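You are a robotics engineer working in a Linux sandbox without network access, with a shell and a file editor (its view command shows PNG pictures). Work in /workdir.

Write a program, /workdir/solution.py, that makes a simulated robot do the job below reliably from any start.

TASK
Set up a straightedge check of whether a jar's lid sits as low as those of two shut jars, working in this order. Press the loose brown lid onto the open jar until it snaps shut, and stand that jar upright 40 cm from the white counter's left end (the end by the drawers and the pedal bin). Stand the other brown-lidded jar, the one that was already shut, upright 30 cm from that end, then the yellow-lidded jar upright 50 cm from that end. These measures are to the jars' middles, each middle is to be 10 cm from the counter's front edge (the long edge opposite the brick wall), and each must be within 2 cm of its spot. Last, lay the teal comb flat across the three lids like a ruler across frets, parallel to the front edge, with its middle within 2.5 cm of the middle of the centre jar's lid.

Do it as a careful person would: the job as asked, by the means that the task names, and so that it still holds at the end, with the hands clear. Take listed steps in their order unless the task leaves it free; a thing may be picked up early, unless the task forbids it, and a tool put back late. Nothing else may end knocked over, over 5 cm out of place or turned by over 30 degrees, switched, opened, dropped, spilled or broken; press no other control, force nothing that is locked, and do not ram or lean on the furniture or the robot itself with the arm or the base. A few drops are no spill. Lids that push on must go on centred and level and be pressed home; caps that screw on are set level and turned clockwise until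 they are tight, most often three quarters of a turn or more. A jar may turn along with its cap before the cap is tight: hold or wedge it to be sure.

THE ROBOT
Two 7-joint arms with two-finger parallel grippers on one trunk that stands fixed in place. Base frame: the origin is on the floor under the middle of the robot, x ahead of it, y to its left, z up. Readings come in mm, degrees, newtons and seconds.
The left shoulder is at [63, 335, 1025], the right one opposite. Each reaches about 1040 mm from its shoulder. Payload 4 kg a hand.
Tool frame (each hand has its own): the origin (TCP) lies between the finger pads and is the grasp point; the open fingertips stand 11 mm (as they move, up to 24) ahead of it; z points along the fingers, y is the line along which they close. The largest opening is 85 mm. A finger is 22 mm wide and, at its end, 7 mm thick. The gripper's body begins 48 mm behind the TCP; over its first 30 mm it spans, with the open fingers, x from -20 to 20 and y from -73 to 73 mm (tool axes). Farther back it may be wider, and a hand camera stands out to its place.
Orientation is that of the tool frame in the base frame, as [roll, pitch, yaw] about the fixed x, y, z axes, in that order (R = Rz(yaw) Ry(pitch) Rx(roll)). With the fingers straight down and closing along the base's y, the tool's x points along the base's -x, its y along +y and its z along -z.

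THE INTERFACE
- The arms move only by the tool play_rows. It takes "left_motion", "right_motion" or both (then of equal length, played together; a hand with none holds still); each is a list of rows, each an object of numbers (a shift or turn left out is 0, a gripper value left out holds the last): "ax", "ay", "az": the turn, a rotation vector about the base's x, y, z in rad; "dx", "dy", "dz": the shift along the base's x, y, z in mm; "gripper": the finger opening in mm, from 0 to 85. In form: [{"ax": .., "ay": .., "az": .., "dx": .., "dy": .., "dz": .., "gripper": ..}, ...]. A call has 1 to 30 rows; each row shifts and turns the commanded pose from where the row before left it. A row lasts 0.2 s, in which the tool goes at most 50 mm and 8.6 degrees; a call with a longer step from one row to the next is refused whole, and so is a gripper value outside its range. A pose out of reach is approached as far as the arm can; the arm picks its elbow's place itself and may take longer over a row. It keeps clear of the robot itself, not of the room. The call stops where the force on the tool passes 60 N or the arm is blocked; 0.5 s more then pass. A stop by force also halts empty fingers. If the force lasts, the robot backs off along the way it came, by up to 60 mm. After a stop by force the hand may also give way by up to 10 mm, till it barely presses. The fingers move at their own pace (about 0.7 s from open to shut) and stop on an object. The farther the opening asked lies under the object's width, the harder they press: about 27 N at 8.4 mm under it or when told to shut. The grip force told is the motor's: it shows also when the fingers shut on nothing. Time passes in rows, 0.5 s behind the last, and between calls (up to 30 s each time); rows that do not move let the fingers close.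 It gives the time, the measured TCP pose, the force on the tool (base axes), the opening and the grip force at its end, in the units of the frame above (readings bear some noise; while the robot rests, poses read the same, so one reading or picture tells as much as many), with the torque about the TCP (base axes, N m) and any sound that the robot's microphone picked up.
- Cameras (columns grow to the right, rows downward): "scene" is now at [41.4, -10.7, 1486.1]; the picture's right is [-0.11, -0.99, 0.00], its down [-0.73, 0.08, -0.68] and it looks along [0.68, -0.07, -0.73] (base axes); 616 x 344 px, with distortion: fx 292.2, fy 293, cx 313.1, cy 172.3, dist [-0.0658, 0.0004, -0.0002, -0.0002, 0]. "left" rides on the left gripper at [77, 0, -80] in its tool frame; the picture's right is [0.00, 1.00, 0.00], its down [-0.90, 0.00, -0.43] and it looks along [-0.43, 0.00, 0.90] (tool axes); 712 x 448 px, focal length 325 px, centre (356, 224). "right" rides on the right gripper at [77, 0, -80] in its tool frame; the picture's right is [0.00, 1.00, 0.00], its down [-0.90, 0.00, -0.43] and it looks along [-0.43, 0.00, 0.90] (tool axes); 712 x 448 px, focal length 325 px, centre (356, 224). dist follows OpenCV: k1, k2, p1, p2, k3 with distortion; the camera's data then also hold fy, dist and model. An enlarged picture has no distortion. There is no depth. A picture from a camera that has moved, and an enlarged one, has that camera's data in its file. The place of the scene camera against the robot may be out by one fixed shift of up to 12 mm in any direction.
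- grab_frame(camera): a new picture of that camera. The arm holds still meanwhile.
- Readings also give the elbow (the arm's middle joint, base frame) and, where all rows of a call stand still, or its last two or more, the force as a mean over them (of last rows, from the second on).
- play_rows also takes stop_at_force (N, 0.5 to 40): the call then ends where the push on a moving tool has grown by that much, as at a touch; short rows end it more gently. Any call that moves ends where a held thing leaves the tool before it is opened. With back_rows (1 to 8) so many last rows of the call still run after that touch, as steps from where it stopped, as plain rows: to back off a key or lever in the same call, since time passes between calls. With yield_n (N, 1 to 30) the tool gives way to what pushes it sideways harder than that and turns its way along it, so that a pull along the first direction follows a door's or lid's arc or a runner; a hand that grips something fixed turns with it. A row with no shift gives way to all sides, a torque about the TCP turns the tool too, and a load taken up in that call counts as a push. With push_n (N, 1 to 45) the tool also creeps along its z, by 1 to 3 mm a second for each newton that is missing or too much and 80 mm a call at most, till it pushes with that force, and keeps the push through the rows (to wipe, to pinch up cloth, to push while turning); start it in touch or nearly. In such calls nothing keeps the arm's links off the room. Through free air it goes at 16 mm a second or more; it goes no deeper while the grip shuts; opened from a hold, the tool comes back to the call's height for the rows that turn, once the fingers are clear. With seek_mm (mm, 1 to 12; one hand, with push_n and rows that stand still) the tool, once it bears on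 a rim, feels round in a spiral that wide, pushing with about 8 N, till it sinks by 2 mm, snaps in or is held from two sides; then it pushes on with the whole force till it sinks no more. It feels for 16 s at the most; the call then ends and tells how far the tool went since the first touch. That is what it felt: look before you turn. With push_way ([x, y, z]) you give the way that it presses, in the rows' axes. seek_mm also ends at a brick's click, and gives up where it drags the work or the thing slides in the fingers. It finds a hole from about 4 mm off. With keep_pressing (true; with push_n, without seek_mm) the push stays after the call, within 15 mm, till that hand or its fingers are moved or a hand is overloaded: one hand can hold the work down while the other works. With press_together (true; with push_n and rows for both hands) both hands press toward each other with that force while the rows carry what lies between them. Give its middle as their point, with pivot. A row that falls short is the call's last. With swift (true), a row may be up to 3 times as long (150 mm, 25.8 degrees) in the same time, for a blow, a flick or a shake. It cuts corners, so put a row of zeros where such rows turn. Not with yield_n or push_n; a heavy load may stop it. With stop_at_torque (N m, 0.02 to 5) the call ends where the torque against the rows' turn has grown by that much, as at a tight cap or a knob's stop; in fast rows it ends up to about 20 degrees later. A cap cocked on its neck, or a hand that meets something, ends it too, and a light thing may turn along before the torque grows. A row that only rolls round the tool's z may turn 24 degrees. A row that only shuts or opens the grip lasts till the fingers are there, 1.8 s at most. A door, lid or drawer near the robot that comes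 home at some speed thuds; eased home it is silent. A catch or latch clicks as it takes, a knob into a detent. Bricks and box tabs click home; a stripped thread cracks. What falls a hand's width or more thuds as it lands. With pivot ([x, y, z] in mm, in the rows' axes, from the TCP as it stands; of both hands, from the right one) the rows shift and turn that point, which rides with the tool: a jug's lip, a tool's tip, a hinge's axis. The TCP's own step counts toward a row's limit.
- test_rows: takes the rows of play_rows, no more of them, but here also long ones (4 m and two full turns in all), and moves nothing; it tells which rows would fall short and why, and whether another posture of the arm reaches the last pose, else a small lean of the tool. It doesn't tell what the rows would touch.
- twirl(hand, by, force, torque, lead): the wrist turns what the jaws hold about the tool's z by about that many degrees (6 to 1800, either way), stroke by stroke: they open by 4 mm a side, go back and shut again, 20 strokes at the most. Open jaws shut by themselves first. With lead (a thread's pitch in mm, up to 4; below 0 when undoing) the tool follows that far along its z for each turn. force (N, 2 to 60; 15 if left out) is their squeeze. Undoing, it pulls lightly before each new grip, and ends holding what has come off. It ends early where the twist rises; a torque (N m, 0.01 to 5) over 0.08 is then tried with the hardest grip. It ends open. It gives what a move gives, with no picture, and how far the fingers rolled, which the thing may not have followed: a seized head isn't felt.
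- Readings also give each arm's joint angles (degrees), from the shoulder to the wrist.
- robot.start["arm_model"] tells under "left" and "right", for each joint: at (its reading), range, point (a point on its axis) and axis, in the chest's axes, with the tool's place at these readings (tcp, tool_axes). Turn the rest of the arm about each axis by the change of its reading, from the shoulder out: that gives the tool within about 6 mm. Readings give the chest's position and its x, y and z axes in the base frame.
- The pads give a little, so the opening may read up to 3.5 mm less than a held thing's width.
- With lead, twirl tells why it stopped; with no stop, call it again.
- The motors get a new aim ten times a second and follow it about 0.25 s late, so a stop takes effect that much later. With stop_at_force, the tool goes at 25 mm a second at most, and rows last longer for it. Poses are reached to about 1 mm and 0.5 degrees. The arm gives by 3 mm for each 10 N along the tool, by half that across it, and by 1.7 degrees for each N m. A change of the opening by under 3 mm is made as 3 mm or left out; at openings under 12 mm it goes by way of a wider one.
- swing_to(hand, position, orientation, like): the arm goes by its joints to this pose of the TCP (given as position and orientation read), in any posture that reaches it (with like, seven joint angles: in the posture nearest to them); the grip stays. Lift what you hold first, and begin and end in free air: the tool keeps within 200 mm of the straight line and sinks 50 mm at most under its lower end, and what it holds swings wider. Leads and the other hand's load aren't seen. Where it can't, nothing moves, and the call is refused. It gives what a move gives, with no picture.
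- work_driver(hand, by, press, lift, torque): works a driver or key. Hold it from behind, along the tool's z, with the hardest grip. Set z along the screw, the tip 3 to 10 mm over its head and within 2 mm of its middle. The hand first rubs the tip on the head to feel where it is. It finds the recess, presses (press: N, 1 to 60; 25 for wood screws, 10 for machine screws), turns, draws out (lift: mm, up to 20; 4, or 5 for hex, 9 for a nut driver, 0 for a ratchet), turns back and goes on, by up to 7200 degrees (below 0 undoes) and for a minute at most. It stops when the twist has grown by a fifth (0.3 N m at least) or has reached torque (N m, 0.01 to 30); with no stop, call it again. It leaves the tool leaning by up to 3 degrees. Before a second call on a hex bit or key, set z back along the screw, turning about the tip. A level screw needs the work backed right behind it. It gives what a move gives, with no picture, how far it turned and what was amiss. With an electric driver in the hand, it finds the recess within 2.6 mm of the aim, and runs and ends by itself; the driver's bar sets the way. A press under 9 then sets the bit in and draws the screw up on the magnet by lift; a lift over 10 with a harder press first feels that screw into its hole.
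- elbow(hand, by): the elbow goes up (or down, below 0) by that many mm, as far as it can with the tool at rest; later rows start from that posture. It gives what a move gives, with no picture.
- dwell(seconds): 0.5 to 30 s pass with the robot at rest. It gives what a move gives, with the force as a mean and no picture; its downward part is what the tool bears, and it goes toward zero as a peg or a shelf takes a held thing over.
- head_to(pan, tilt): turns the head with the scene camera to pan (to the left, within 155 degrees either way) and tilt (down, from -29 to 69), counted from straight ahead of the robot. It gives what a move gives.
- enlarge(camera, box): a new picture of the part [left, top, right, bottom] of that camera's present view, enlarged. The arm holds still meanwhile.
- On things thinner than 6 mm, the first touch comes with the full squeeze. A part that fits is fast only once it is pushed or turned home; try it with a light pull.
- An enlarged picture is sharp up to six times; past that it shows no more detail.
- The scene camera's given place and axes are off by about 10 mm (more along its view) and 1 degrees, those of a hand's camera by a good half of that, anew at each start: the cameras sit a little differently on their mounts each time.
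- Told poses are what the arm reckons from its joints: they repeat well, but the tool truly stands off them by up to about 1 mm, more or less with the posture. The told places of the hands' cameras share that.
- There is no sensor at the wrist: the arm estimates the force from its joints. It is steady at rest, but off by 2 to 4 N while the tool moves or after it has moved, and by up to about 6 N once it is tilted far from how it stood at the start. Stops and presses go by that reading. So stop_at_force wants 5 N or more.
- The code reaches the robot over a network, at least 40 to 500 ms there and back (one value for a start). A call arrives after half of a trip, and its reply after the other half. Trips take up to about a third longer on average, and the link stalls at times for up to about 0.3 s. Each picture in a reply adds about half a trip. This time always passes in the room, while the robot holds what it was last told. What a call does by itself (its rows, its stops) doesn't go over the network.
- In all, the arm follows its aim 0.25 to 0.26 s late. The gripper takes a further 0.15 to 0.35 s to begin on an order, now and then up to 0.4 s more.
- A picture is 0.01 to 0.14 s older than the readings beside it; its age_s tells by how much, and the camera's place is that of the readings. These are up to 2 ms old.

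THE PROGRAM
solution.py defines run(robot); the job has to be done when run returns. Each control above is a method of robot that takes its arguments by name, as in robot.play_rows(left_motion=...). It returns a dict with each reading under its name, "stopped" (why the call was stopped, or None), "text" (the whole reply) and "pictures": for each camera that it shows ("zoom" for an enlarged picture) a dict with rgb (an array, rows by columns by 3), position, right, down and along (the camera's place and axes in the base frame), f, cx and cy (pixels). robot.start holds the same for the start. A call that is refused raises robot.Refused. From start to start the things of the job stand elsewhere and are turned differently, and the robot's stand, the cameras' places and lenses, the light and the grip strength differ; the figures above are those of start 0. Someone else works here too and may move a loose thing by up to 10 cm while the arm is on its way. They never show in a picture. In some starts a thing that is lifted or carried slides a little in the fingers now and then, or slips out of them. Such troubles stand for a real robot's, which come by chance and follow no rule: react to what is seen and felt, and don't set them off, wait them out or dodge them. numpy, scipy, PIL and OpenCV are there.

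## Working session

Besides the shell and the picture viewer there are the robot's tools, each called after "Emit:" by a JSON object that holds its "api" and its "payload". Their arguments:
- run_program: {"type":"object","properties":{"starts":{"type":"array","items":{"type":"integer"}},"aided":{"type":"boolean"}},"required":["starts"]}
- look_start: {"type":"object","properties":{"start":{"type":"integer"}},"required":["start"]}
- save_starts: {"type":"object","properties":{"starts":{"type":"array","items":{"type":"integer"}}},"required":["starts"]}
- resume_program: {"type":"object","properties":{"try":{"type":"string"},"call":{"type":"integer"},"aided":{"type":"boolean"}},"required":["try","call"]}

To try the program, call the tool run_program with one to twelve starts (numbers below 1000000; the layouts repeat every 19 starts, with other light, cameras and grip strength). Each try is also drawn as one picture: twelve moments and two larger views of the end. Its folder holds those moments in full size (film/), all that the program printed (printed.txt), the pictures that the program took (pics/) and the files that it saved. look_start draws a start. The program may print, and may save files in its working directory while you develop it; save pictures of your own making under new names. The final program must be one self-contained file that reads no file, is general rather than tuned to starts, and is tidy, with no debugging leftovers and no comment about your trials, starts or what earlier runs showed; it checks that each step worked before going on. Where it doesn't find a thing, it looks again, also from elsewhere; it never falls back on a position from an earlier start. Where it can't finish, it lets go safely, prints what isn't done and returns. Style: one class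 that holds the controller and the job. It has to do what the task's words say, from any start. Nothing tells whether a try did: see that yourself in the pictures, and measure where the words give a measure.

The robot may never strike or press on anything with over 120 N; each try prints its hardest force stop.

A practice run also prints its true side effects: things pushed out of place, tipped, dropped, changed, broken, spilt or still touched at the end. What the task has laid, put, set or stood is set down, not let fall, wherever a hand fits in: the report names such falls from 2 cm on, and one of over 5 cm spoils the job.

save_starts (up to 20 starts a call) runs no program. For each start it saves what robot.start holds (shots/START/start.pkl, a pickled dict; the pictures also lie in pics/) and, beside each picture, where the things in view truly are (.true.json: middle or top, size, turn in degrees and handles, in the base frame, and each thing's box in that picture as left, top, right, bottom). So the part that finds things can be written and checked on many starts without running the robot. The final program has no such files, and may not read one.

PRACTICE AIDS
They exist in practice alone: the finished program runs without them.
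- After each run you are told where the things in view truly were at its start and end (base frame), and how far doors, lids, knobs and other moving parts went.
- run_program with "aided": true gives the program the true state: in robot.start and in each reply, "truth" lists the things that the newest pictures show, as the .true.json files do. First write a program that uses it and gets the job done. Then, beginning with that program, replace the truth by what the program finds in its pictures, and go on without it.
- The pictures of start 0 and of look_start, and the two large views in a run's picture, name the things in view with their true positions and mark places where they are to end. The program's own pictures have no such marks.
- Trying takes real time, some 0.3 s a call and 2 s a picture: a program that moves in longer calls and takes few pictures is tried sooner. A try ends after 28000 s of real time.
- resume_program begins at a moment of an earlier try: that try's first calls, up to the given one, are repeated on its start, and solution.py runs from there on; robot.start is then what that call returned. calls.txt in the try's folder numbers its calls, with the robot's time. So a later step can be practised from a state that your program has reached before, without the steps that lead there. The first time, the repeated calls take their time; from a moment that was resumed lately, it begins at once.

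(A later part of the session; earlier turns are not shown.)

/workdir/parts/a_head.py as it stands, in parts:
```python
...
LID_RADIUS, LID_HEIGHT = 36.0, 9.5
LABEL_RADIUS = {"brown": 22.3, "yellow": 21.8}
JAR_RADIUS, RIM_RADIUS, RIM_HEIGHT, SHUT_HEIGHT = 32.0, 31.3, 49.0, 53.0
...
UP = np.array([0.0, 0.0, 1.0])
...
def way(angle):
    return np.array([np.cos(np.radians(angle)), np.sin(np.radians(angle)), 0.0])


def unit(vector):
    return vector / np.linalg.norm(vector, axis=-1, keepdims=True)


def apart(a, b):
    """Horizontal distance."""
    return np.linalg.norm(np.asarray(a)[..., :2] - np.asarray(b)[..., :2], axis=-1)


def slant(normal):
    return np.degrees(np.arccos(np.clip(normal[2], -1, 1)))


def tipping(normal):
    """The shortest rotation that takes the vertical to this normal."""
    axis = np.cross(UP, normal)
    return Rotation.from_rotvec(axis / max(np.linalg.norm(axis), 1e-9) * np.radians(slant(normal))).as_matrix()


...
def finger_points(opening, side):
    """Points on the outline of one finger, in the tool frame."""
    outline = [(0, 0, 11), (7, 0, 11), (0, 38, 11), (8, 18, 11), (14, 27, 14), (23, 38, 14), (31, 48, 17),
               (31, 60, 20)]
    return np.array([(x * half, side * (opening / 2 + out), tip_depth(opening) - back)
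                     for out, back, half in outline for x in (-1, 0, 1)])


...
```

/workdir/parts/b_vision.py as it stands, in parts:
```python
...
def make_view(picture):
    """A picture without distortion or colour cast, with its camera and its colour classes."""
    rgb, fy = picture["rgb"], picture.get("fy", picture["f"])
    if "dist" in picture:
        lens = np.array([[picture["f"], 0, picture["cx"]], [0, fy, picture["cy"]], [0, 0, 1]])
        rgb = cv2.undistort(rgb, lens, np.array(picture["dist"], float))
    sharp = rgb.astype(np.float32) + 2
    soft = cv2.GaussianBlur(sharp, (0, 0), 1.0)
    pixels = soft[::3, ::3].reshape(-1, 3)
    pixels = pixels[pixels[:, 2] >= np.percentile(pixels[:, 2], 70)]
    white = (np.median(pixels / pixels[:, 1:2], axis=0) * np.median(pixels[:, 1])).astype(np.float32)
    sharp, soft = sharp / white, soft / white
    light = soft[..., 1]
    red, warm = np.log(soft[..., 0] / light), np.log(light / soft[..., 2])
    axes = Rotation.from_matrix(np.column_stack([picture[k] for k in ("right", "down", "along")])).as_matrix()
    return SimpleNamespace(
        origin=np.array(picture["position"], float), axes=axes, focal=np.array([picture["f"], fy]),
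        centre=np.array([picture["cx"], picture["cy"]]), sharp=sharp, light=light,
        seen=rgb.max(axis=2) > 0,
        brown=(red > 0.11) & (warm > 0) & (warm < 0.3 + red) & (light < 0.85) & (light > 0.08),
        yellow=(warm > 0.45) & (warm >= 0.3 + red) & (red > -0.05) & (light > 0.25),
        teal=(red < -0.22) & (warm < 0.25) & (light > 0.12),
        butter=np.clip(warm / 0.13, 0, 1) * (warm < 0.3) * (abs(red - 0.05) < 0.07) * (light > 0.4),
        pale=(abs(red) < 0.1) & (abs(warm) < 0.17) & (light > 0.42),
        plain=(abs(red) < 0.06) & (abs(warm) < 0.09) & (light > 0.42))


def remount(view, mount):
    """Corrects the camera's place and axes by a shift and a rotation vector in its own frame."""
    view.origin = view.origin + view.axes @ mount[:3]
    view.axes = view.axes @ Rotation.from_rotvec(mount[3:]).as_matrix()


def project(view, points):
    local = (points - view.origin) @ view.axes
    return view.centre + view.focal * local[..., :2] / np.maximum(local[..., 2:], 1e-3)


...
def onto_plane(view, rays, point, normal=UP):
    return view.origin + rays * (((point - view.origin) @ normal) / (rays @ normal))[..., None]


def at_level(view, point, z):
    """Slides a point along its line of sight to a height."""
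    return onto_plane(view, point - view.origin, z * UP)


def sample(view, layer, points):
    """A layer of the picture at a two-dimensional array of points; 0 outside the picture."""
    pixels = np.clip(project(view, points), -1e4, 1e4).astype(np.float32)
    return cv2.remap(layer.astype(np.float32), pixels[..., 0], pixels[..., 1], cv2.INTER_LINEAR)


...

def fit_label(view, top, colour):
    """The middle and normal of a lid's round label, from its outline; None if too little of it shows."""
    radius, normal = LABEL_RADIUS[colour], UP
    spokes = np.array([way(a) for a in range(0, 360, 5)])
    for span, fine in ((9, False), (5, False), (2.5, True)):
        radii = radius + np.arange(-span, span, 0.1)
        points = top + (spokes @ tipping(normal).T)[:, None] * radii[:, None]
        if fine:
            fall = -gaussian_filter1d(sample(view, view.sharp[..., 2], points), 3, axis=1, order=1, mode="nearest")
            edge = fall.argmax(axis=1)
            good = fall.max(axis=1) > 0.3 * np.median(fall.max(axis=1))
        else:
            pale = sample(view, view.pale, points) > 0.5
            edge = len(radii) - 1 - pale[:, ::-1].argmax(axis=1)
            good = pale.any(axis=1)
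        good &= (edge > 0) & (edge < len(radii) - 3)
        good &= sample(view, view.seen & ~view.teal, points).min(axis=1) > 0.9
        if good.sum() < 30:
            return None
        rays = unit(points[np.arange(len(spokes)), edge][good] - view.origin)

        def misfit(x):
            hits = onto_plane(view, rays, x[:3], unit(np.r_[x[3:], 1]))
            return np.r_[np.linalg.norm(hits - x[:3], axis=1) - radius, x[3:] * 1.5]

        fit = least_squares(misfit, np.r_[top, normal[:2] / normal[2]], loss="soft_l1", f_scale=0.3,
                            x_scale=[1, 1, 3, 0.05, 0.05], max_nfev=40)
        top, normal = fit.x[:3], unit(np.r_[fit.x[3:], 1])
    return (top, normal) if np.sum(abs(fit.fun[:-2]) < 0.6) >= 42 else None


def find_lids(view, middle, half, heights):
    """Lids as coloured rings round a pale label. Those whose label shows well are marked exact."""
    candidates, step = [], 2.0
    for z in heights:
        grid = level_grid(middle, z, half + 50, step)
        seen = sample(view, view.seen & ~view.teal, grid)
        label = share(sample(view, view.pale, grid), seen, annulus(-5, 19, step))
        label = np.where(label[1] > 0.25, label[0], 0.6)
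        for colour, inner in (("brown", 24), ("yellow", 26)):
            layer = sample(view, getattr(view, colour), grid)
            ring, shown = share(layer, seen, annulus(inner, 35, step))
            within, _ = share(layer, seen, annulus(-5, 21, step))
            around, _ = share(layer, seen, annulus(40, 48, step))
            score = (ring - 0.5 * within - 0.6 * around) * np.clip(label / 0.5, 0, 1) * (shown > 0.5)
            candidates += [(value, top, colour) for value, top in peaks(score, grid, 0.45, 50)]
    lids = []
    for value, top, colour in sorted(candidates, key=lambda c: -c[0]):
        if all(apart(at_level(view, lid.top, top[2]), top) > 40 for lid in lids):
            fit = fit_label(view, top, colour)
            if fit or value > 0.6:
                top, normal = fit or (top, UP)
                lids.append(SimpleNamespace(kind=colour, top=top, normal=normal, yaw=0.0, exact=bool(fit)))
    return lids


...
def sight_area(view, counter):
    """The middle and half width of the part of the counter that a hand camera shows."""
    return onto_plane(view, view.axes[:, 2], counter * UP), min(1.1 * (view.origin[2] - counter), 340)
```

```bash
cd /workdir && cat > tmp/l7.py <<'E'
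import pickle,sys,numpy as np
L=pickle.load(open(sys.argv[1],'rb'))
S=L['saved']
last={}
for i,s in enumerate(S):
    for t in s['truth'] or []:
        if t['name']=='comb':
            c=tuple(t['centre'])+(t['yaw'],)
            if c!=last.get('c'): print(i,s['camera'],s['who'][-2:],s['held'],c)
            last['c']=c
E
python3 tmp/l7.py runs/006_start0/log.pkl; grep -n -E "PIC (19[5-9]|20[0-7]) " -A2 runs/006_start0/printed.txt | cut -c1-200 | tail -42; ls runs/006_start0/pics | sed -n '20,26p'
```

```text
0 scene ['survey', 'survey'] None (636.0, 29.0, 902.0, -45.0)
199 left ['check_held', 'check_held'] comb (636.0, 28.0, 919.0, -45.0)
200 left ['check_held', 'check_held'] comb (567.0, -71.0, 967.0, -45.0)
201 left ['find', 'view_from_above'] None (566.0, -71.0, 955.0, -45.0)
204 left ['check_held', 'check_held'] comb (567.0, -70.0, 970.0, -45.0)
205 left ['check_held', 'check_held'] comb (640.0, 11.0, 967.0, -45.0)
206 left ['find', 'view_from_above'] None (639.0, 10.0, 902.0, -45.0)
224 left ['check_held', 'check_held'] comb (639.0, 9.0, 919.0, -46.0)
225 left ['check_held', 'check_held'] comb (565.0, -79.0, 968.0, -45.0)
226 left ['find', 'view_from_above'] None (565.0, -78.0, 955.0, -45.0)
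721:   PIC 197 left ['put', 'take', 'look']
722-  seen: comb [637.1  28.6 903.2] sl 0.0 err(1.1 -0.4 -0.8 yaw 0.4)
723-   t=574.2 l [618.0, 47.3, 1005.1, -44.4, 3.9, -0.2] Fz=-0.7 w=53.1 g=0.1    
--
725:   PIC 198 left ['put', 'take', 'lower_around']
726-   t=580.0 l [618.3, 46.8, 922.2, -44.4, 3.8, -0.2] Fz=1.3 w=53.1 g=0.1    
727-   t=581.3 l [618.5, 46.8, 923.6, -44.5, 3.9, -0.1] Fz=2.5 w=40.3 g=26.9    
--
729:   PIC 199 left ['take', 'check_held', 'check_held']
730-  held:  [635.7  29.4 920.2] sl 0.1 err(-0.3 1.4 -0.8 yaw -0.1) change [-0.8  0.8  0. ]
731-   t=584.2 l [618.1, 47.3, 989.2, -44.4, 3.8, -0.2] Fz=0.1 w=40.3 g=27.2    
--
733:   PIC 200 left ['carry', 'check_held', 'check_held']
734-  held:  [566.7 -69.3 968.8] sl 0.1 err(-0.3 1.7 -1.2 yaw -0.1) change [ 0.1 -0.1  0. ]
735-   t=587.3 l [548.6, -51.8, 989.2, -44.4, 3.9, -0.2] Fz=-1.0 w=40.3 g=26.9    
--
741:   PIC 201 left ['put', 'find', 'view_from_above']
742-  seen: comb [566.3 -69.9 956.2] sl 0.0 err(0.3 1.1 -0.8 yaw -0.2) | yellow jar [ 631.8 -137.9  971.2] sl 0.0 err(-2.2 4.1 18.2) | brown jar [495.8  -2.5 952.2] sl 0.0 err(0.8 -0.5 -0.8) | centre 
743-Setting the comb aside.
--
746:   PIC 202 left ['put', 'take', 'look']
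747-  seen: comb [566.1 -69.8 956.2] sl 0.0 err(0.1 1.2 -0.8 yaw -0.1) | brown jar [495.8  -2.5 952.2] sl 0.0 err(0.8 -0.5 -0.8) | centre jar [566.6 -71.2 952.2] sl 0.0 err(0.6 -0.2 -0.8)
748-   t=600.0 l [564.8, -68.8, 1004.4, -45.4, 4.1, -0.2] Fz=-0.1 w=53.1 g=0.1    
--
750:   PIC 203 left ['put', 'take', 'lower_around']
751-   t=603.8 l [565.5, -67.6, 976.6, -44.8, 4.2, 0.0] Fz=4.5 w=39.9 g=27.2    
752-   t=604.9 l [564.9, -68.4, 991.4, -44.9, 4.1, -0.2] Fz=-1.4 w=39.9 g=26.9    
753:   PIC 204 left ['take', 'check_held', 'check_held']
754-  held:  [565.4 -70.6 971. ] sl 0.2 err(-1.6 -0.6 -1.0 yaw -0.2) change [0. 0. 0.]
755-   t=606.1 l [565.0, -68.3, 991.3, -44.9, 4.1, -0.2] Fz=-1.5 w=39.9 g=27.1    
--
757:   PIC 205 left ['carry', 'check_held', 'check_held']
758-  held:  [640.4  11.1 968.5] sl 0.3 err(0.4 0.1 -1.5 yaw 0.4) change [1.5 0.9 0. ]
759-   t=609.1 l [637.6, 11.3, 989.3, -44.9, 4.1, -0.1] Fz=0.2 w=39.9 g=26.8    
--
765:   PIC 206 left ['put', 'find', 'view_from_above']
766-  seen: comb [643.3   7.4 900.3] sl 24.9 err(4.3 -2.6 -3.7 yaw 0.9) | yellow jar [ 637.7 -128.6  971.2] sl 0.0 err(3.7 13.4 18.2) | brown jar [496.2  -3.  952.2] sl 0.0 err(1.2 -1.0 -0.8) | centre
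767-Standing the yellow jar.
--
771:   PIC 207 right ['put', 'take', 'look']
772-  seen: comb [640.5   9.9 903.2] sl 0.0 err(1.5 -0.1 -0.8 yaw 0.0) | yellow jar [ 636.5 -141.9  952.2] sl 0.0 err(2.5 0.1 -0.8) | centre jar [567.2 -73.4 952.2] sl 0.0 err(3.2 -0.4 -0.8)
773-   t=630.8 r [613.7, -149.3, 1062.6, 18.5, 22.0, -0.3] Fz=-0.8 w=85.3 g=0.1    
022_right.png
024_right.json
024_right.png
028_left.json
028_left.png
031_left.json
031_left.png
```

```bash
cd /workdir && cat > tmp/dump.py <<'E'
import pickle,sys,numpy as np,cv2
L=pickle.load(open(sys.argv[1],'rb')); S=L['saved']
cols=int(sys.argv[2]); ims=[]
for i in map(int,sys.argv[3:]):
    im=np.ascontiguousarray(S[i]['pic']['rgb'][...,::-1]); im=cv2.resize(im,(712,448)); cv2.putText(im,str(i),(5,20),0,0.7,(0,0,255),2); ims.append(im)
while len(ims)%cols: ims.append(ims[0]*0)
cv2.imwrite('tmp/d.png',np.vstack([np.hstack(ims[k:k+cols]) for k in range(0,len(ims),cols)]))
E
python3 tmp/dump.py runs/006_start0/log.pkl 2 26 27 201 221 197 198
```

```text
(no output)
```

View /workdir/tmp/d.png

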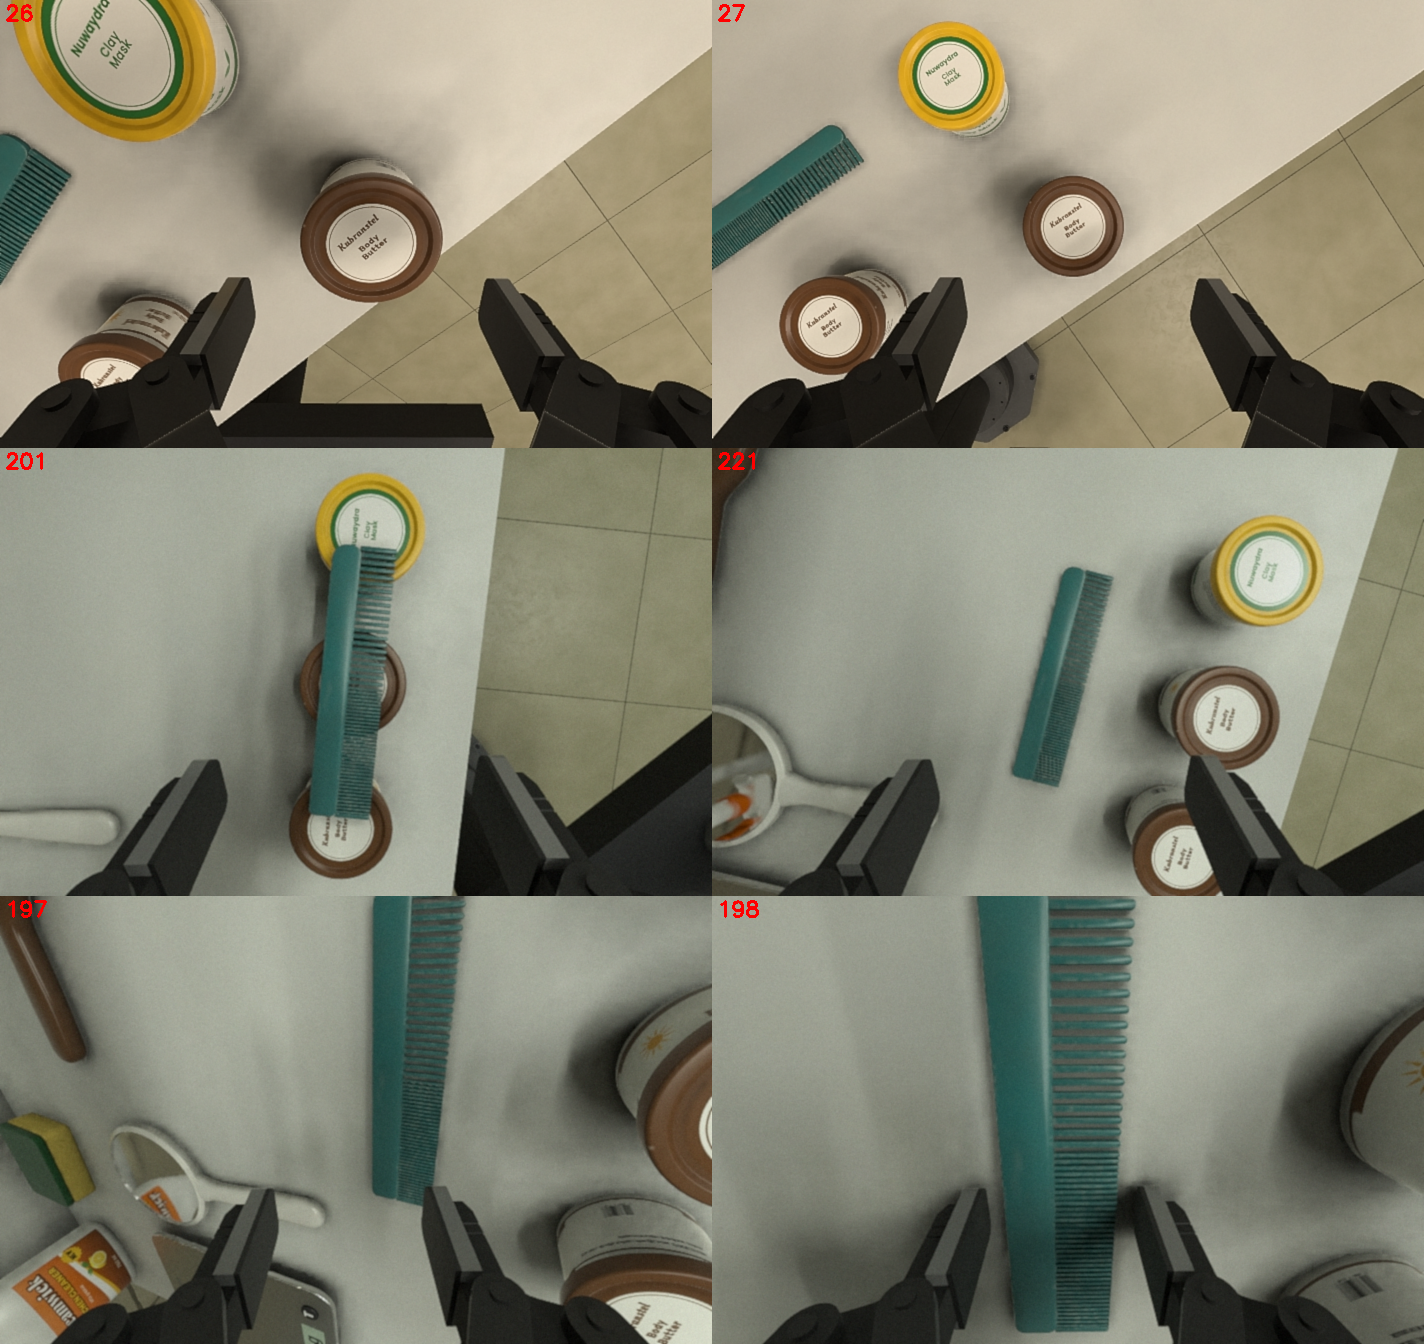

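```bash
cd /workdir && cat > tmp/lib.py <<'E'
import pickle,sys,numpy as np,cv2
exec(open('/workdir/parts/a_head.py').read()); exec(open('/workdir/parts/b_vision.py').read())
def getview(s,mount=None):
    view=make_view(s['pic']); cam=s['camera']
    if cam!='scene':
        remount(view,mount if mount is not None else s['mount'])
        r=s['reading']; ax=Rotation.from_euler('xyz',r[cam+'_orientation'],degrees=True).as_matrix()
        fingers=np.zeros(view.seen.shape,np.uint8)
        for side in (-1,1):
            pts=np.array(r[cam+'_position'])+finger_points(r[cam+'_grip_width'],side)@ax.T
            cv2.fillConvexPoly(fingers,cv2.convexHull(project(view,pts).astype(np.int32)),1)
        view.seen&=cv2.dilate(fingers,np.ones((9,9)))==0
    return view
E
cat > tmp/r1.py <<'E'
exec(open('tmp/lib.py').read())
L=pickle.load(open('runs/006_start0/log.pkl','rb')); S=L['saved']
rows=[]
for i in (2,3,8,27,197,198,199,201,221):
    s=S[i]; v=getview(s,L['mount'][s['camera']])
    t=[t for t in s['truth'] if t['name']=='comb'][0]
    c=np.r_[t['centre'][:2],t['foot_top_z'][1]-1]
    a,b=np.meshgrid(np.arange(-100,100,0.3),np.arange(-28,28,0.3))
    P=c+a[...,None]*way(t['yaw'])+b[...,None]*way(t['yaw']+90)
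    im=np.dstack([sample(v,v.sharp[...,k],P) for k in (2,1,0)])*200
    im=np.clip(im,0,255).astype(np.uint8).copy()
    cv2.rectangle(im,(int(12.5/.3),int(8/.3)),(int(187.5/.3),int(48/.3)),(0,0,255),1)
    m=(sample(v,v.teal,P)*255).astype(np.uint8)
    rows.append(np.hstack([im,np.dstack([m]*3)]))
cv2.imwrite('tmp/d.png',np.vstack(rows))
E
python3 tmp/r1.py
```

```text
(no output)
```

View /workdir/tmp/d.png

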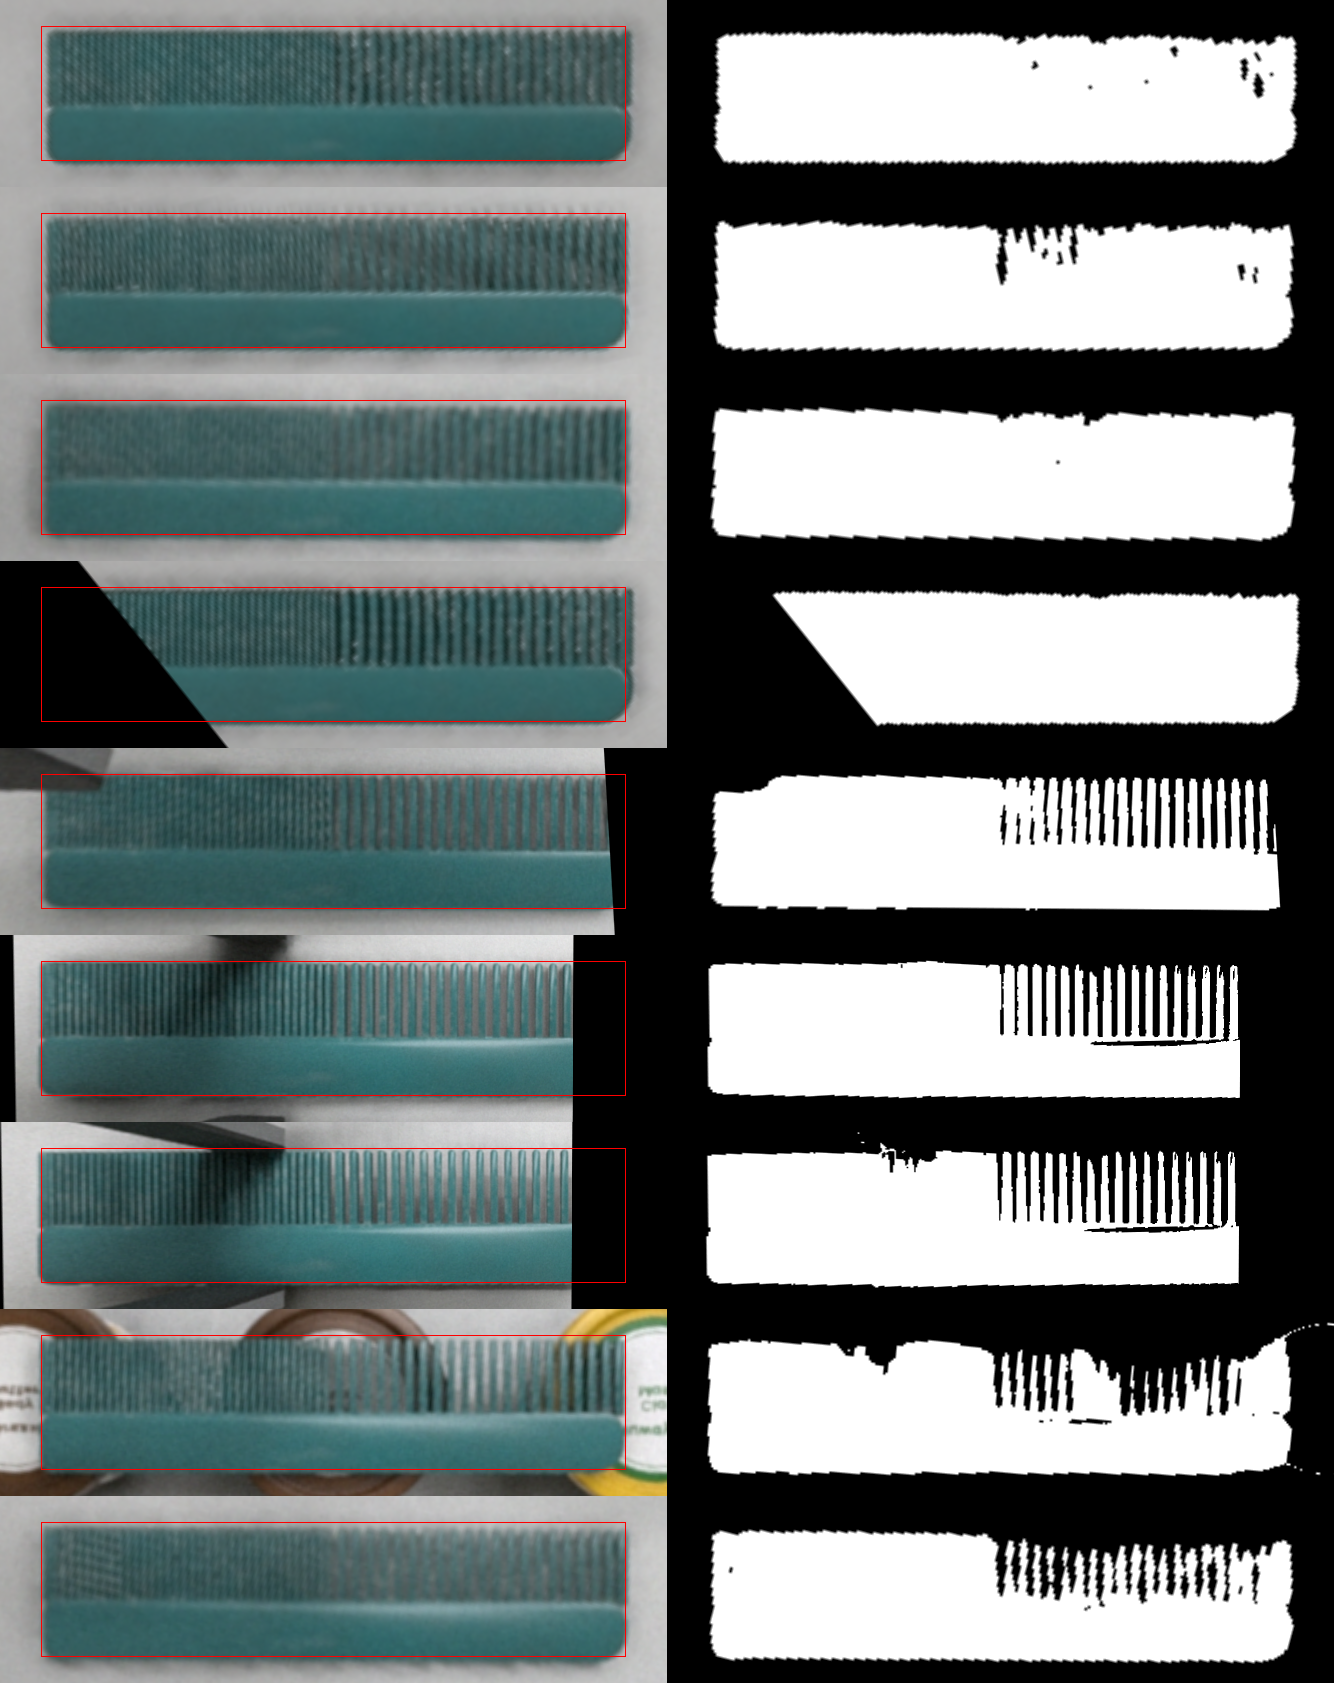

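```bash
cd /workdir && cat > tmp/r2.py <<'E'
exec(open('tmp/lib.py').read())
L=pickle.load(open('runs/006_start0/log.pkl','rb')); S=L['saved']
for i in (196,201,206):
    s=S[i]; v=getview(s)
    for l in find_lids(v,*sight_area(v,899.2),(908.7,931,952.2)): print(i,l)
E
python3 tmp/r2.py; grep -n -E "PIC (19[0-6]) " -A1 runs/006_start0/printed.txt | cut -c1-250 | tail -14
```

```text
196 namespace(kind='brown', top=array([566.73273452, -71.06904878, 952.44477613]), normal=array([-8.54466012e-04,  1.26596386e-03,  9.99998834e-01]), yaw=0.0, exact=True)
196 namespace(kind='brown', top=array([465.99309424,   1.69078097, 908.7       ]), normal=array([0., 0., 1.]), yaw=0.0, exact=False)
196 namespace(kind='yellow', top=array([ 636.07049045, -129.21778088,  971.3008851 ]), normal=array([ 0.14961127, -0.02017582,  0.98853903]), yaw=0.0, exact=True)
201 namespace(kind='brown', top=array([496.14923735,  -2.82627353, 953.24573448]), normal=array([-0.00182213,  0.0060047 ,  0.99998031]), yaw=0.0, exact=True)
201 namespace(kind='yellow', top=array([ 642.23339807, -149.1774905 ,  931.        ]), normal=array([0., 0., 1.]), yaw=0.0, exact=False)
201 namespace(kind='brown', top=array([565.91566566, -70.03606522, 952.2       ]), normal=array([0., 0., 1.]), yaw=0.0, exact=False)
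206 namespace(kind='brown', top=array([565.19443633, -73.0364182 , 952.60505359]), normal=array([-1.09555309e-03,  1.83143177e-04,  9.99999383e-01]), yaw=0.0, exact=True)
206 namespace(kind='brown', top=array([497.23215399,  -3.01296611, 953.58440387]), normal=array([-0.00319555,  0.00442469,  0.99998511]), yaw=0.0, exact=True)
206 namespace(kind='yellow', top=array([ 635.64120529, -141.228401  ,  952.2       ]), normal=array([0., 0., 1.]), yaw=0.0, exact=False)
701:   PIC 192 right ['put', 'find', 'view_from_above']
702-  seen: comb [639.   34.9 891.5] sl 4.8 err(3.0 5.9 -12.5 yaw 1.9) | yellow jar [ 636.1 -141.6  952.2] sl 0.0 err(2.1 0.4 -0.8) | centre jar [566.3 -69.8 952.2] sl 0.0 err(0.3 1.2 -0.8)
--
707:   PIC 193 left ['put', 'take', 'look']
708-  seen: comb [637.1  29.5 903.2] sl 0.0 err(1.1 0.5 -0.8 yaw -0.0) | centre jar [567.  -70.9 952.2] sl 0.0 err(1.0 0.1 -0.8)
--
710:   PIC 194 left ['take', 'find', 'view_from_above']
711-  seen: comb [637.6  28.6 899.5] sl 19.5 err(1.6 -0.4 -4.5 yaw 0.3) | yellow jar [ 635.9 -130.6  969.5] sl 8.7 err(1.9 11.4 16.5) | brown jar [498.1   5.5 952.2] sl 0.0 err(3.1 7.5 -0.8) | centre jar [566.4 -71.2 952.2] sl 0.0 err(0.4 -0.2 -0.8)
--
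714:   PIC 195 left ['put', 'take', 'look']
715-  seen: comb [637.1  29.1 903.2] sl 0.0 err(1.1 0.1 -0.8 yaw 0.4) | centre jar [571.  -64.3 952.2] sl 0.0 err(5.0 6.7 -0.8)
--
717:   PIC 196 left ['take', 'find', 'view_from_above']
718-  seen: comb [639.8  27.  899.5] sl 23.5 err(3.8 -2.0 -4.5 yaw 0.7) | yellow jar [ 636.1 -129.3  971.2] sl 8.7 err(2.1 12.7 18.2) | brown jar [498.1   5.5 952.2] sl 0.0 err(3.1 7.5 -0.8) | centre jar [566.6 -71.2 952.2] sl 0.0 err(0.6 -0.2 -0.8)
```

```bash
cd /workdir && cat > tmp/r3.py <<'E'
exec(open('tmp/lib.py').read())
import matplotlib; matplotlib.use('Agg'); import matplotlib.pyplot as plt
L=pickle.load(open('runs/006_start0/log.pkl','rb')); S=L['saved']
fig,ax=plt.subplots(2,2,figsize=(13,8))
radii=np.arange(14,40,0.1); sp=np.array([way(a) for a in range(0,360,5)])
for i in (2,14,16,21,26,27,180,190,192,194,196,207,209,221):
    s=S[i]; v=getview(s,L['mount'][s['camera']])
    for l in find_lids(v,*sight_area(v,899.2),(908.7,931,952.2)):
        T=[t for t in s['truth'] if t['name']=='lid']
        t=min(T,key=lambda t:apart(t['centre'],l.top)); z=t['foot_top_z'][1]
        top=at_level(v,l.top,z) if l.exact and abs(l.top[2]-z)<5 else np.r_[t['centre'][:2],z]
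        P=top+sp[:,None]*radii[:,None]
        if sample(v,v.seen,P).min()<0.9: continue
        k=int(l.kind=='yellow')
        ax[k,0].plot(radii,sample(v,v.sharp[...,2],P).mean(0),label=str(i))
        ax[k,1].plot(radii,sample(v,v.sharp[...,0]-v.sharp[...,2],P).mean(0),label=str(i))
for a in ax.flat: a.grid(); a.set_xticks(range(14,41,2))
ax[1,1].legend(); plt.tight_layout(); plt.savefig('tmp/d.png',dpi=80)
E
python3 tmp/r3.py
```

```text
Traceback (most recent call last):
  File "/workdir/tmp/r3.py", line 2, in <module>
    import matplotlib; matplotlib.use('Agg'); import matplotlib.pyplot as plt
    ^^^^^^^^^^^^^^^^^
ModuleNotFoundError: No module named 'matplotlib'
```

View /workdir/tmp/d.png

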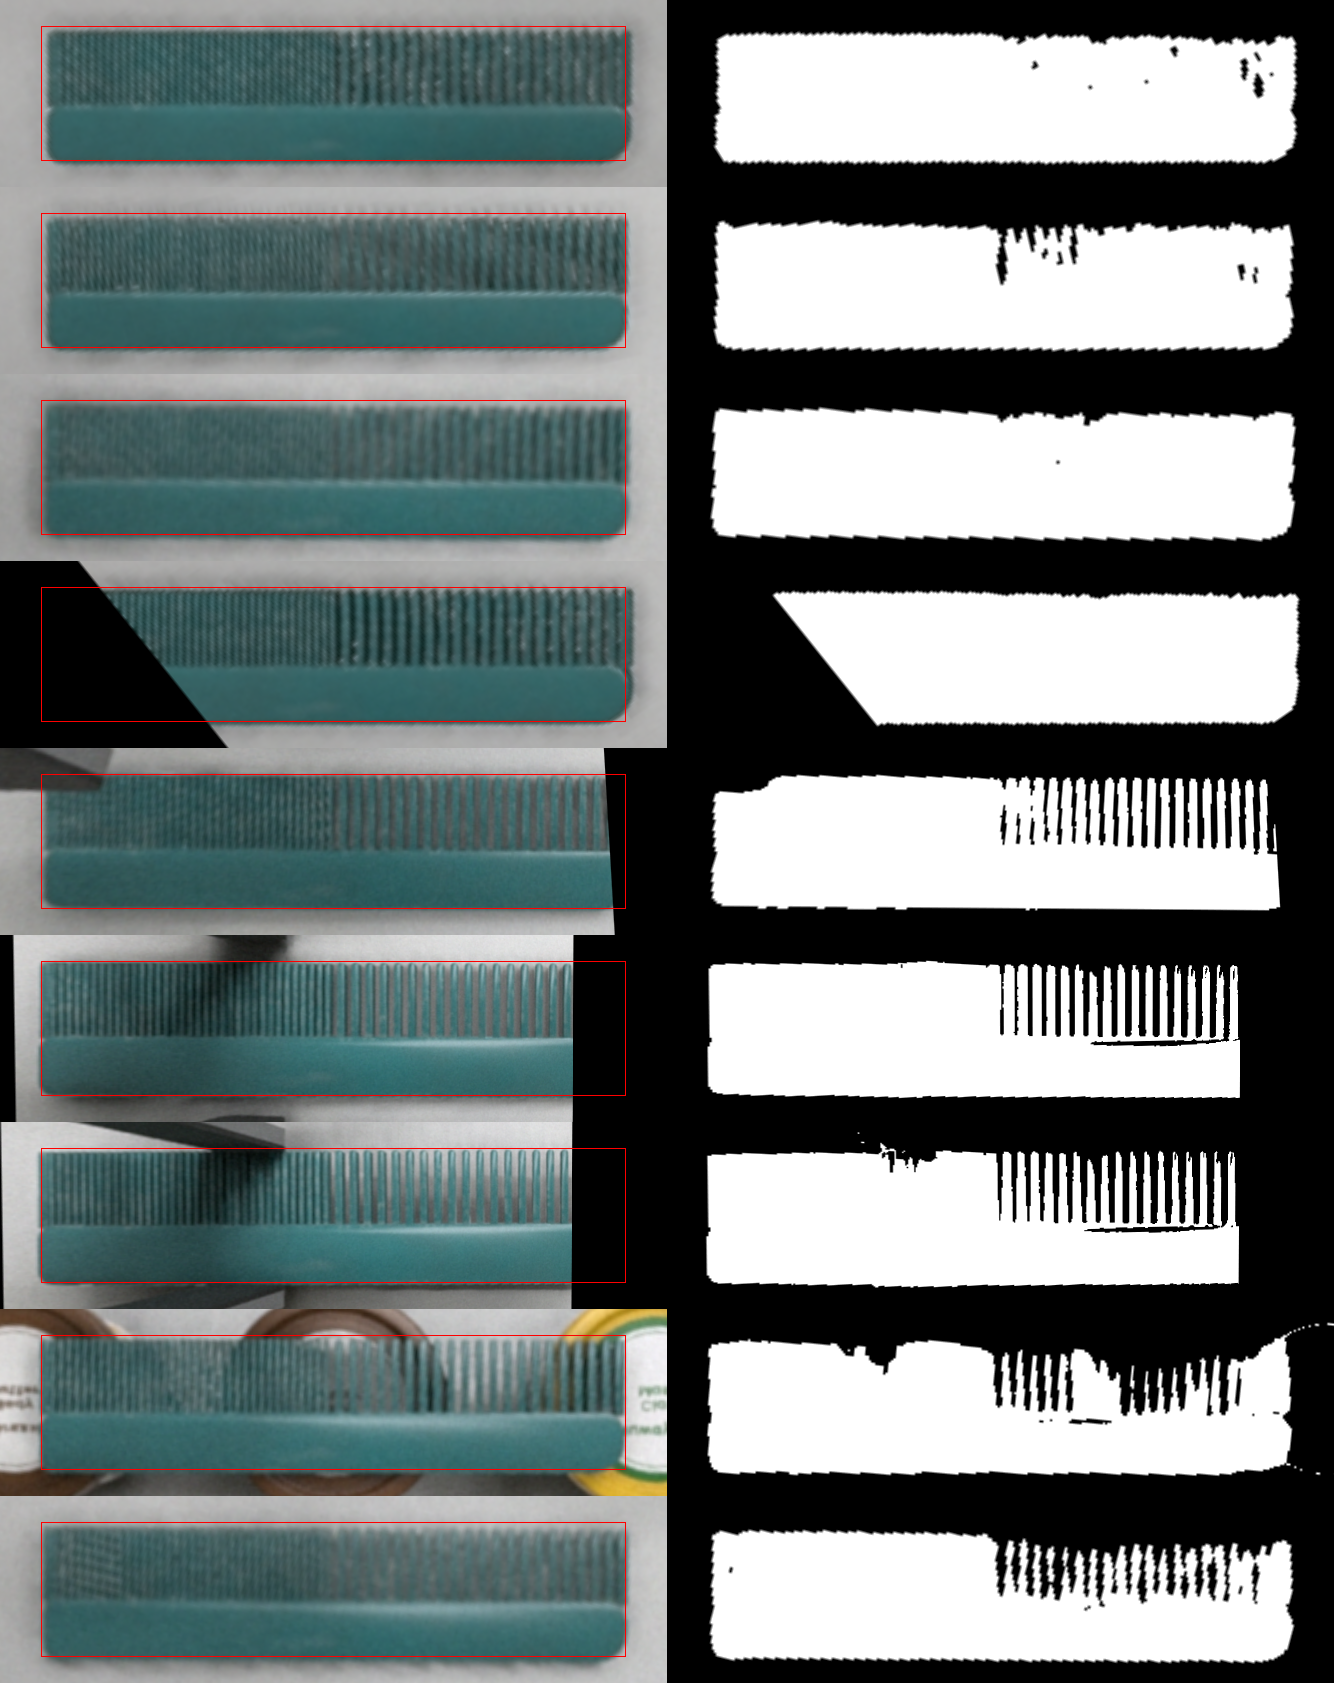

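```bash
cd /workdir && cat > tmp/r3.py <<'E'
exec(open('tmp/lib.py').read())
L=pickle.load(open('runs/006_start0/log.pkl','rb')); S=L['saved']
radii=np.arange(14,40,0.1); sp=np.array([way(a) for a in range(0,360,5)])
for i in (2,14,16,21,26,27,180,190,192,194,196,207,209,221):
    s=S[i]; v=getview(s,L['mount'][s['camera']])
    for l in find_lids(v,*sight_area(v,899.2),(908.7,931,952.2)):
        T=[t for t in s['truth'] if t['name']=='lid']
        t=min(T,key=lambda t:apart(t['centre'],l.top)); z=t['foot_top_z'][1]
        top=at_level(v,l.top,z) if l.exact and abs(l.top[2]-z)<5 else np.r_[t['centre'][:2],z]
        P=top+sp[:,None]*radii[:,None]
        if sample(v,v.seen,P).min()<0.9: continue
        def e(layer,lo,hi):
            f=-gaussian_filter1d(sample(v,layer,P),3,axis=1,order=1); f[:,(radii<lo)|(radii>hi)]=0
            r=radii[f.argmax(1)]; return '%.2f±%.2f (%.3f)'%(np.mean(r),r.std(),np.median(f.max(1)))
        print(i,s['camera'][0],l.kind,z,'d%.0f'%np.linalg.norm(top-v.origin),'B',e(v.sharp[...,2],20,24.5),'B-R',e(v.sharp[...,2]-v.sharp[...,0],20.5,29), '-R',e(-v.sharp[...,0],23,29) if l.kind=='yellow' else '')
E
python3 tmp/r3.py
```

```text
2 r yellow 953.0 d265 B 22.05±0.09 (0.055) B-R 24.92±0.10 (0.028) -R 25.07±0.12 (0.041)
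14 l brown 909.0 d191 B 22.30±0.04 (0.054) B-R 22.51±0.13 (0.012) -R 
21 l brown 953.0 d150 B 22.16±0.05 (0.059) B-R 22.33±0.09 (0.013) -R 
26 r brown 953.0 d156 B 21.59±0.05 (0.071) B-R 21.64±0.06 (0.017) -R 
27 r brown 953.0 d221 B 21.98±0.07 (0.059) B-R 22.03±0.07 (0.013) -R 
27 r yellow 953.0 d248 B 21.97±0.06 (0.066) B-R 24.94±0.05 (0.037) -R 25.02±0.08 (0.051)
192 r yellow 953.0 d220 B 21.94±0.06 (0.057) B-R 24.89±0.08 (0.028) -R 25.04±0.08 (0.042)
194 l yellow 953.0 d265 B 22.18±1.20 (0.030) B-R 25.36±1.11 (0.024) -R 26.55±1.51 (0.024)
196 l yellow 953.0 d264 B 22.15±1.33 (0.031) B-R 25.32±1.22 (0.024) -R 26.66±1.51 (0.026)
207 r yellow 953.0 d157 B 21.73±0.05 (0.065) B-R 24.79±0.07 (0.035) -R 24.86±0.07 (0.049)
209 r yellow 953.0 d155 B 21.72±0.06 (0.062) B-R 24.78±0.06 (0.035) -R 24.85±0.05 (0.049)
221 l yellow 953.0 d254 B 22.30±1.60 (0.035) B-R 25.31±1.48 (0.025) -R 26.63±1.60 (0.029)
```

```bash
cd /workdir && python3 - <<'E'
import re
p='parts/b_vision.py'; s=open(p).read()
s=s.replace("teal=(red < -0.22) & (warm < 0.25) & (light > 0.12),","teal=(red < -0.2) & (warm < 0.03 - 0.25 * red) & (light > 0.12),")
a=s.index("def fit_label"); b=s.index("def find_lids")
s=s[:a]+'''def fit_label(view, top, colour):
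    """The middle and normal of a lid's round label from its outline, and the share of the outline that fits."""
    radius, normal = LABEL_RADIUS[colour], UP
    layer = view.sharp[..., 2] - (colour == "yellow") * view.sharp[..., 0]
    spokes = np.array([way(a) for a in range(0, 360, 5)])
    for span, blur in ((10, 12), (5, 8), (2.5, 3)):
        radii = radius + np.arange(-span, span, 0.1)
        points = top + (spokes @ tipping(normal).T)[:, None] * radii[:, None]
        fall = -gaussian_filter1d(sample(view, layer, points), blur, axis=1, order=1, mode="nearest")
        edge, steepness = fall.argmax(axis=1), fall.max(axis=1)
        good = (sample(view, view.seen & ~view.teal, points).min(axis=1) > 0.9) & (edge > 2) & (edge < len(radii) - 3)
        if good.any():
            good &= steepness > 0.3 * np.percentile(steepness[good], 75)
        if good.sum() < 20:
            return top, UP, 0.0
        rays = unit(points[np.arange(len(spokes)), edge][good] - view.origin)
        levelling = 1.5 if good.mean() > 0.8 else 30

        def misfit(x):
            hits = onto_plane(view, rays, x[:3], unit(np.r_[x[3:], 1]))
            return np.r_[np.linalg.norm(hits - x[:3], axis=1) - radius, x[3:] * levelling]

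        fit = least_squares(misfit, np.r_[top, normal[:2] / normal[2]], loss="soft_l1", f_scale=0.3,
                            x_scale=[1, 1, 3, 0.05, 0.05], max_nfev=40)
        top, normal = fit.x[:3], unit(np.r_[fit.x[3:], 1])
    return top, normal, np.sum(abs(fit.fun[:-2]) < 0.5) / len(spokes)


'''+s[b:]
s=s.replace('''            fit = fit_label(view, top, colour)
            if fit or value > 0.6:
                top, normal = fit or (top, UP)
                lids.append(SimpleNamespace(kind=colour, top=top, normal=normal, yaw=0.0, exact=bool(fit)))
''','''            label, normal, fitting = fit_label(view, top, colour)
            if fitting > 0.8:
                lids.append(SimpleNamespace(kind=colour, top=label, normal=normal, yaw=0.0, exact=True))
            elif fitting > 0.35 or value > 0.6:
                top = label if fitting > 0.35 else top
                lids.append(SimpleNamespace(kind=colour, top=top, normal=UP, yaw=0.0, exact=False))
''')
open(p,'w').write(s)
p='parts/a_head.py'; s=open(p).read()
s=s.replace('{"brown": 22.3, "yellow": 21.8}','{"brown": 22.3, "yellow": 25.3}')
open(p,'w').write(s)
E
cat > tmp/r4.py <<'E'
exec(open('tmp/lib.py').read())
L=pickle.load(open(sys.argv[1],'rb')); S=L['saved']
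seen=set(); obs={'left':[],'right':[]}
for i,s in enumerate(S):
    if s['camera']=='scene' or s['held']: continue
    k=(s['camera'],tuple(np.round(np.array(s['pic']['position'])/10)))
    if k in seen: continue
    seen.add(k)
    v=getview(s,L['mount'][s['camera']]); v0=getview(s,np.zeros(6))
    for l in find_lids(v,*sight_area(v,900),(909.5,932,953)):
        T=[t for t in s['truth'] if t['name']=='lid']
        if not T: print(i,'no truth',l); continue
        t=min(T,key=lambda t:apart(t['centre'],at_level(v,l.top,t['foot_top_z'][1]))); z=t['foot_top_z'][1]; z=909.5 if z<915 else z
        c=np.r_[t['centre'][:2],z]
        if l.exact: obs[s['camera']].append((v0.origin,v0.axes,(l.top-v.origin)@v.axes,c,l.kind=='yellow',slant(l.normal)))
        else: print(i,l.kind,'inexact',np.round(at_level(v,l.top,z)-c,1)[:2],'z',round(l.top[2]-z,1))
for cam,O in obs.items():
    o,A,loc,c,y,sl=(np.array(x) for x in zip(*O))
    def f(x):
        e=(np.einsum('ni,nij->nj',c-o,A)-x[:3])@Rotation.from_rotvec(x[3:6]).as_matrix()
        return (e-loc*np.where(y,x[7],x[6])[:,None])
    r=least_squares(lambda x:f(x).ravel(),np.r_[np.zeros(6),1,1],loss='soft_l1')
    print(cam,len(O),np.round(r.x[:3],1),np.round(np.degrees(r.x[3:6]),2),'radii',r.x[6]*LABEL_RADIUS['brown'],r.x[7]*LABEL_RADIUS['yellow'],'rms',f(r.x).std(0),'max',abs(f(r.x)).max(0),'slant max',sl.max()); print('   was',np.round(L['mount'][cam][:3],1),np.round(np.degrees(L['mount'][cam][3:]),2))
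E
python3 tmp/r4.py runs/006_start0/log.pkl
```

```text
26 yellow inexact [ 0.8 -2.8] z -3.4
27 brown inexact [ 2.2 -1.4] z -2.1
30 brown inexact [ 4.4 -2.1] z -3.6
30 yellow inexact [ 0.7 -1.3] z -2.2
32 brown inexact [ 4.7 -3. ] z -3.6
32 yellow inexact [ 0.4 -2. ] z -3.0
55 brown inexact [ 2.2 -1.5] z -2.0
192 brown inexact [ 3.7 -0.8] z -21.0
194 brown inexact [ 2.  -0.7] z 0.3
195 brown inexact [ 1.3 -0.3] z -2.0
202 brown inexact [ 1.7 -1.6] z -0.9
202 brown inexact [0.2 0. ] z 0.0
206 brown inexact [ 1.8 -0.9] z -0.1
207 brown inexact [ 4.1 -0.7] z -2.7
209 brown inexact [ 4.3 -1. ] z -2.4
220 yellow inexact [ 1.7 -0.3] z 1.1
221 brown inexact [ 2.1 -0.2] z -0.1
222 brown inexact [1.1 0.2] z -1.7
226 brown inexact [ 1.4 -1. ] z -0.1
226 yellow inexact [1.  0.6] z -1.4
226 brown inexact [0.3 0.9] z 0.0
228 brown inexact [ 1.3 -0.3] z -0.1
228 brown inexact [0.7 0.8] z 0.0
229 yellow inexact [ 1.2 -0.2] z -1.9
229 brown inexact [ 0.8 -0.7] z 0.0
left 19 [ 2.5 -4.8  3.1] [-0.3   0.29  0.77] radii 22.427586649437302 25.466895979241748 rms [0.42548144 0.41336936 0.73332167] max [1.10723799 1.3536037  2.84138542] slant max 0.9780611333635545
   was [ 2.4 -4.5  4.5] [-0.06  0.27  0.5 ]
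right 25 [-3.9  5.2 -8.4] [ 0.1  -0.04 -0.28] radii 22.297803477947753 25.30564743841144 rms [0.57950252 0.56737451 0.58125333] max [1.73525299 1.86681354 1.43547808] slant max 2.1073556816273826
   was [-3.7  2.5 -5.3] [-0.21 -0.09 -0.27]
```

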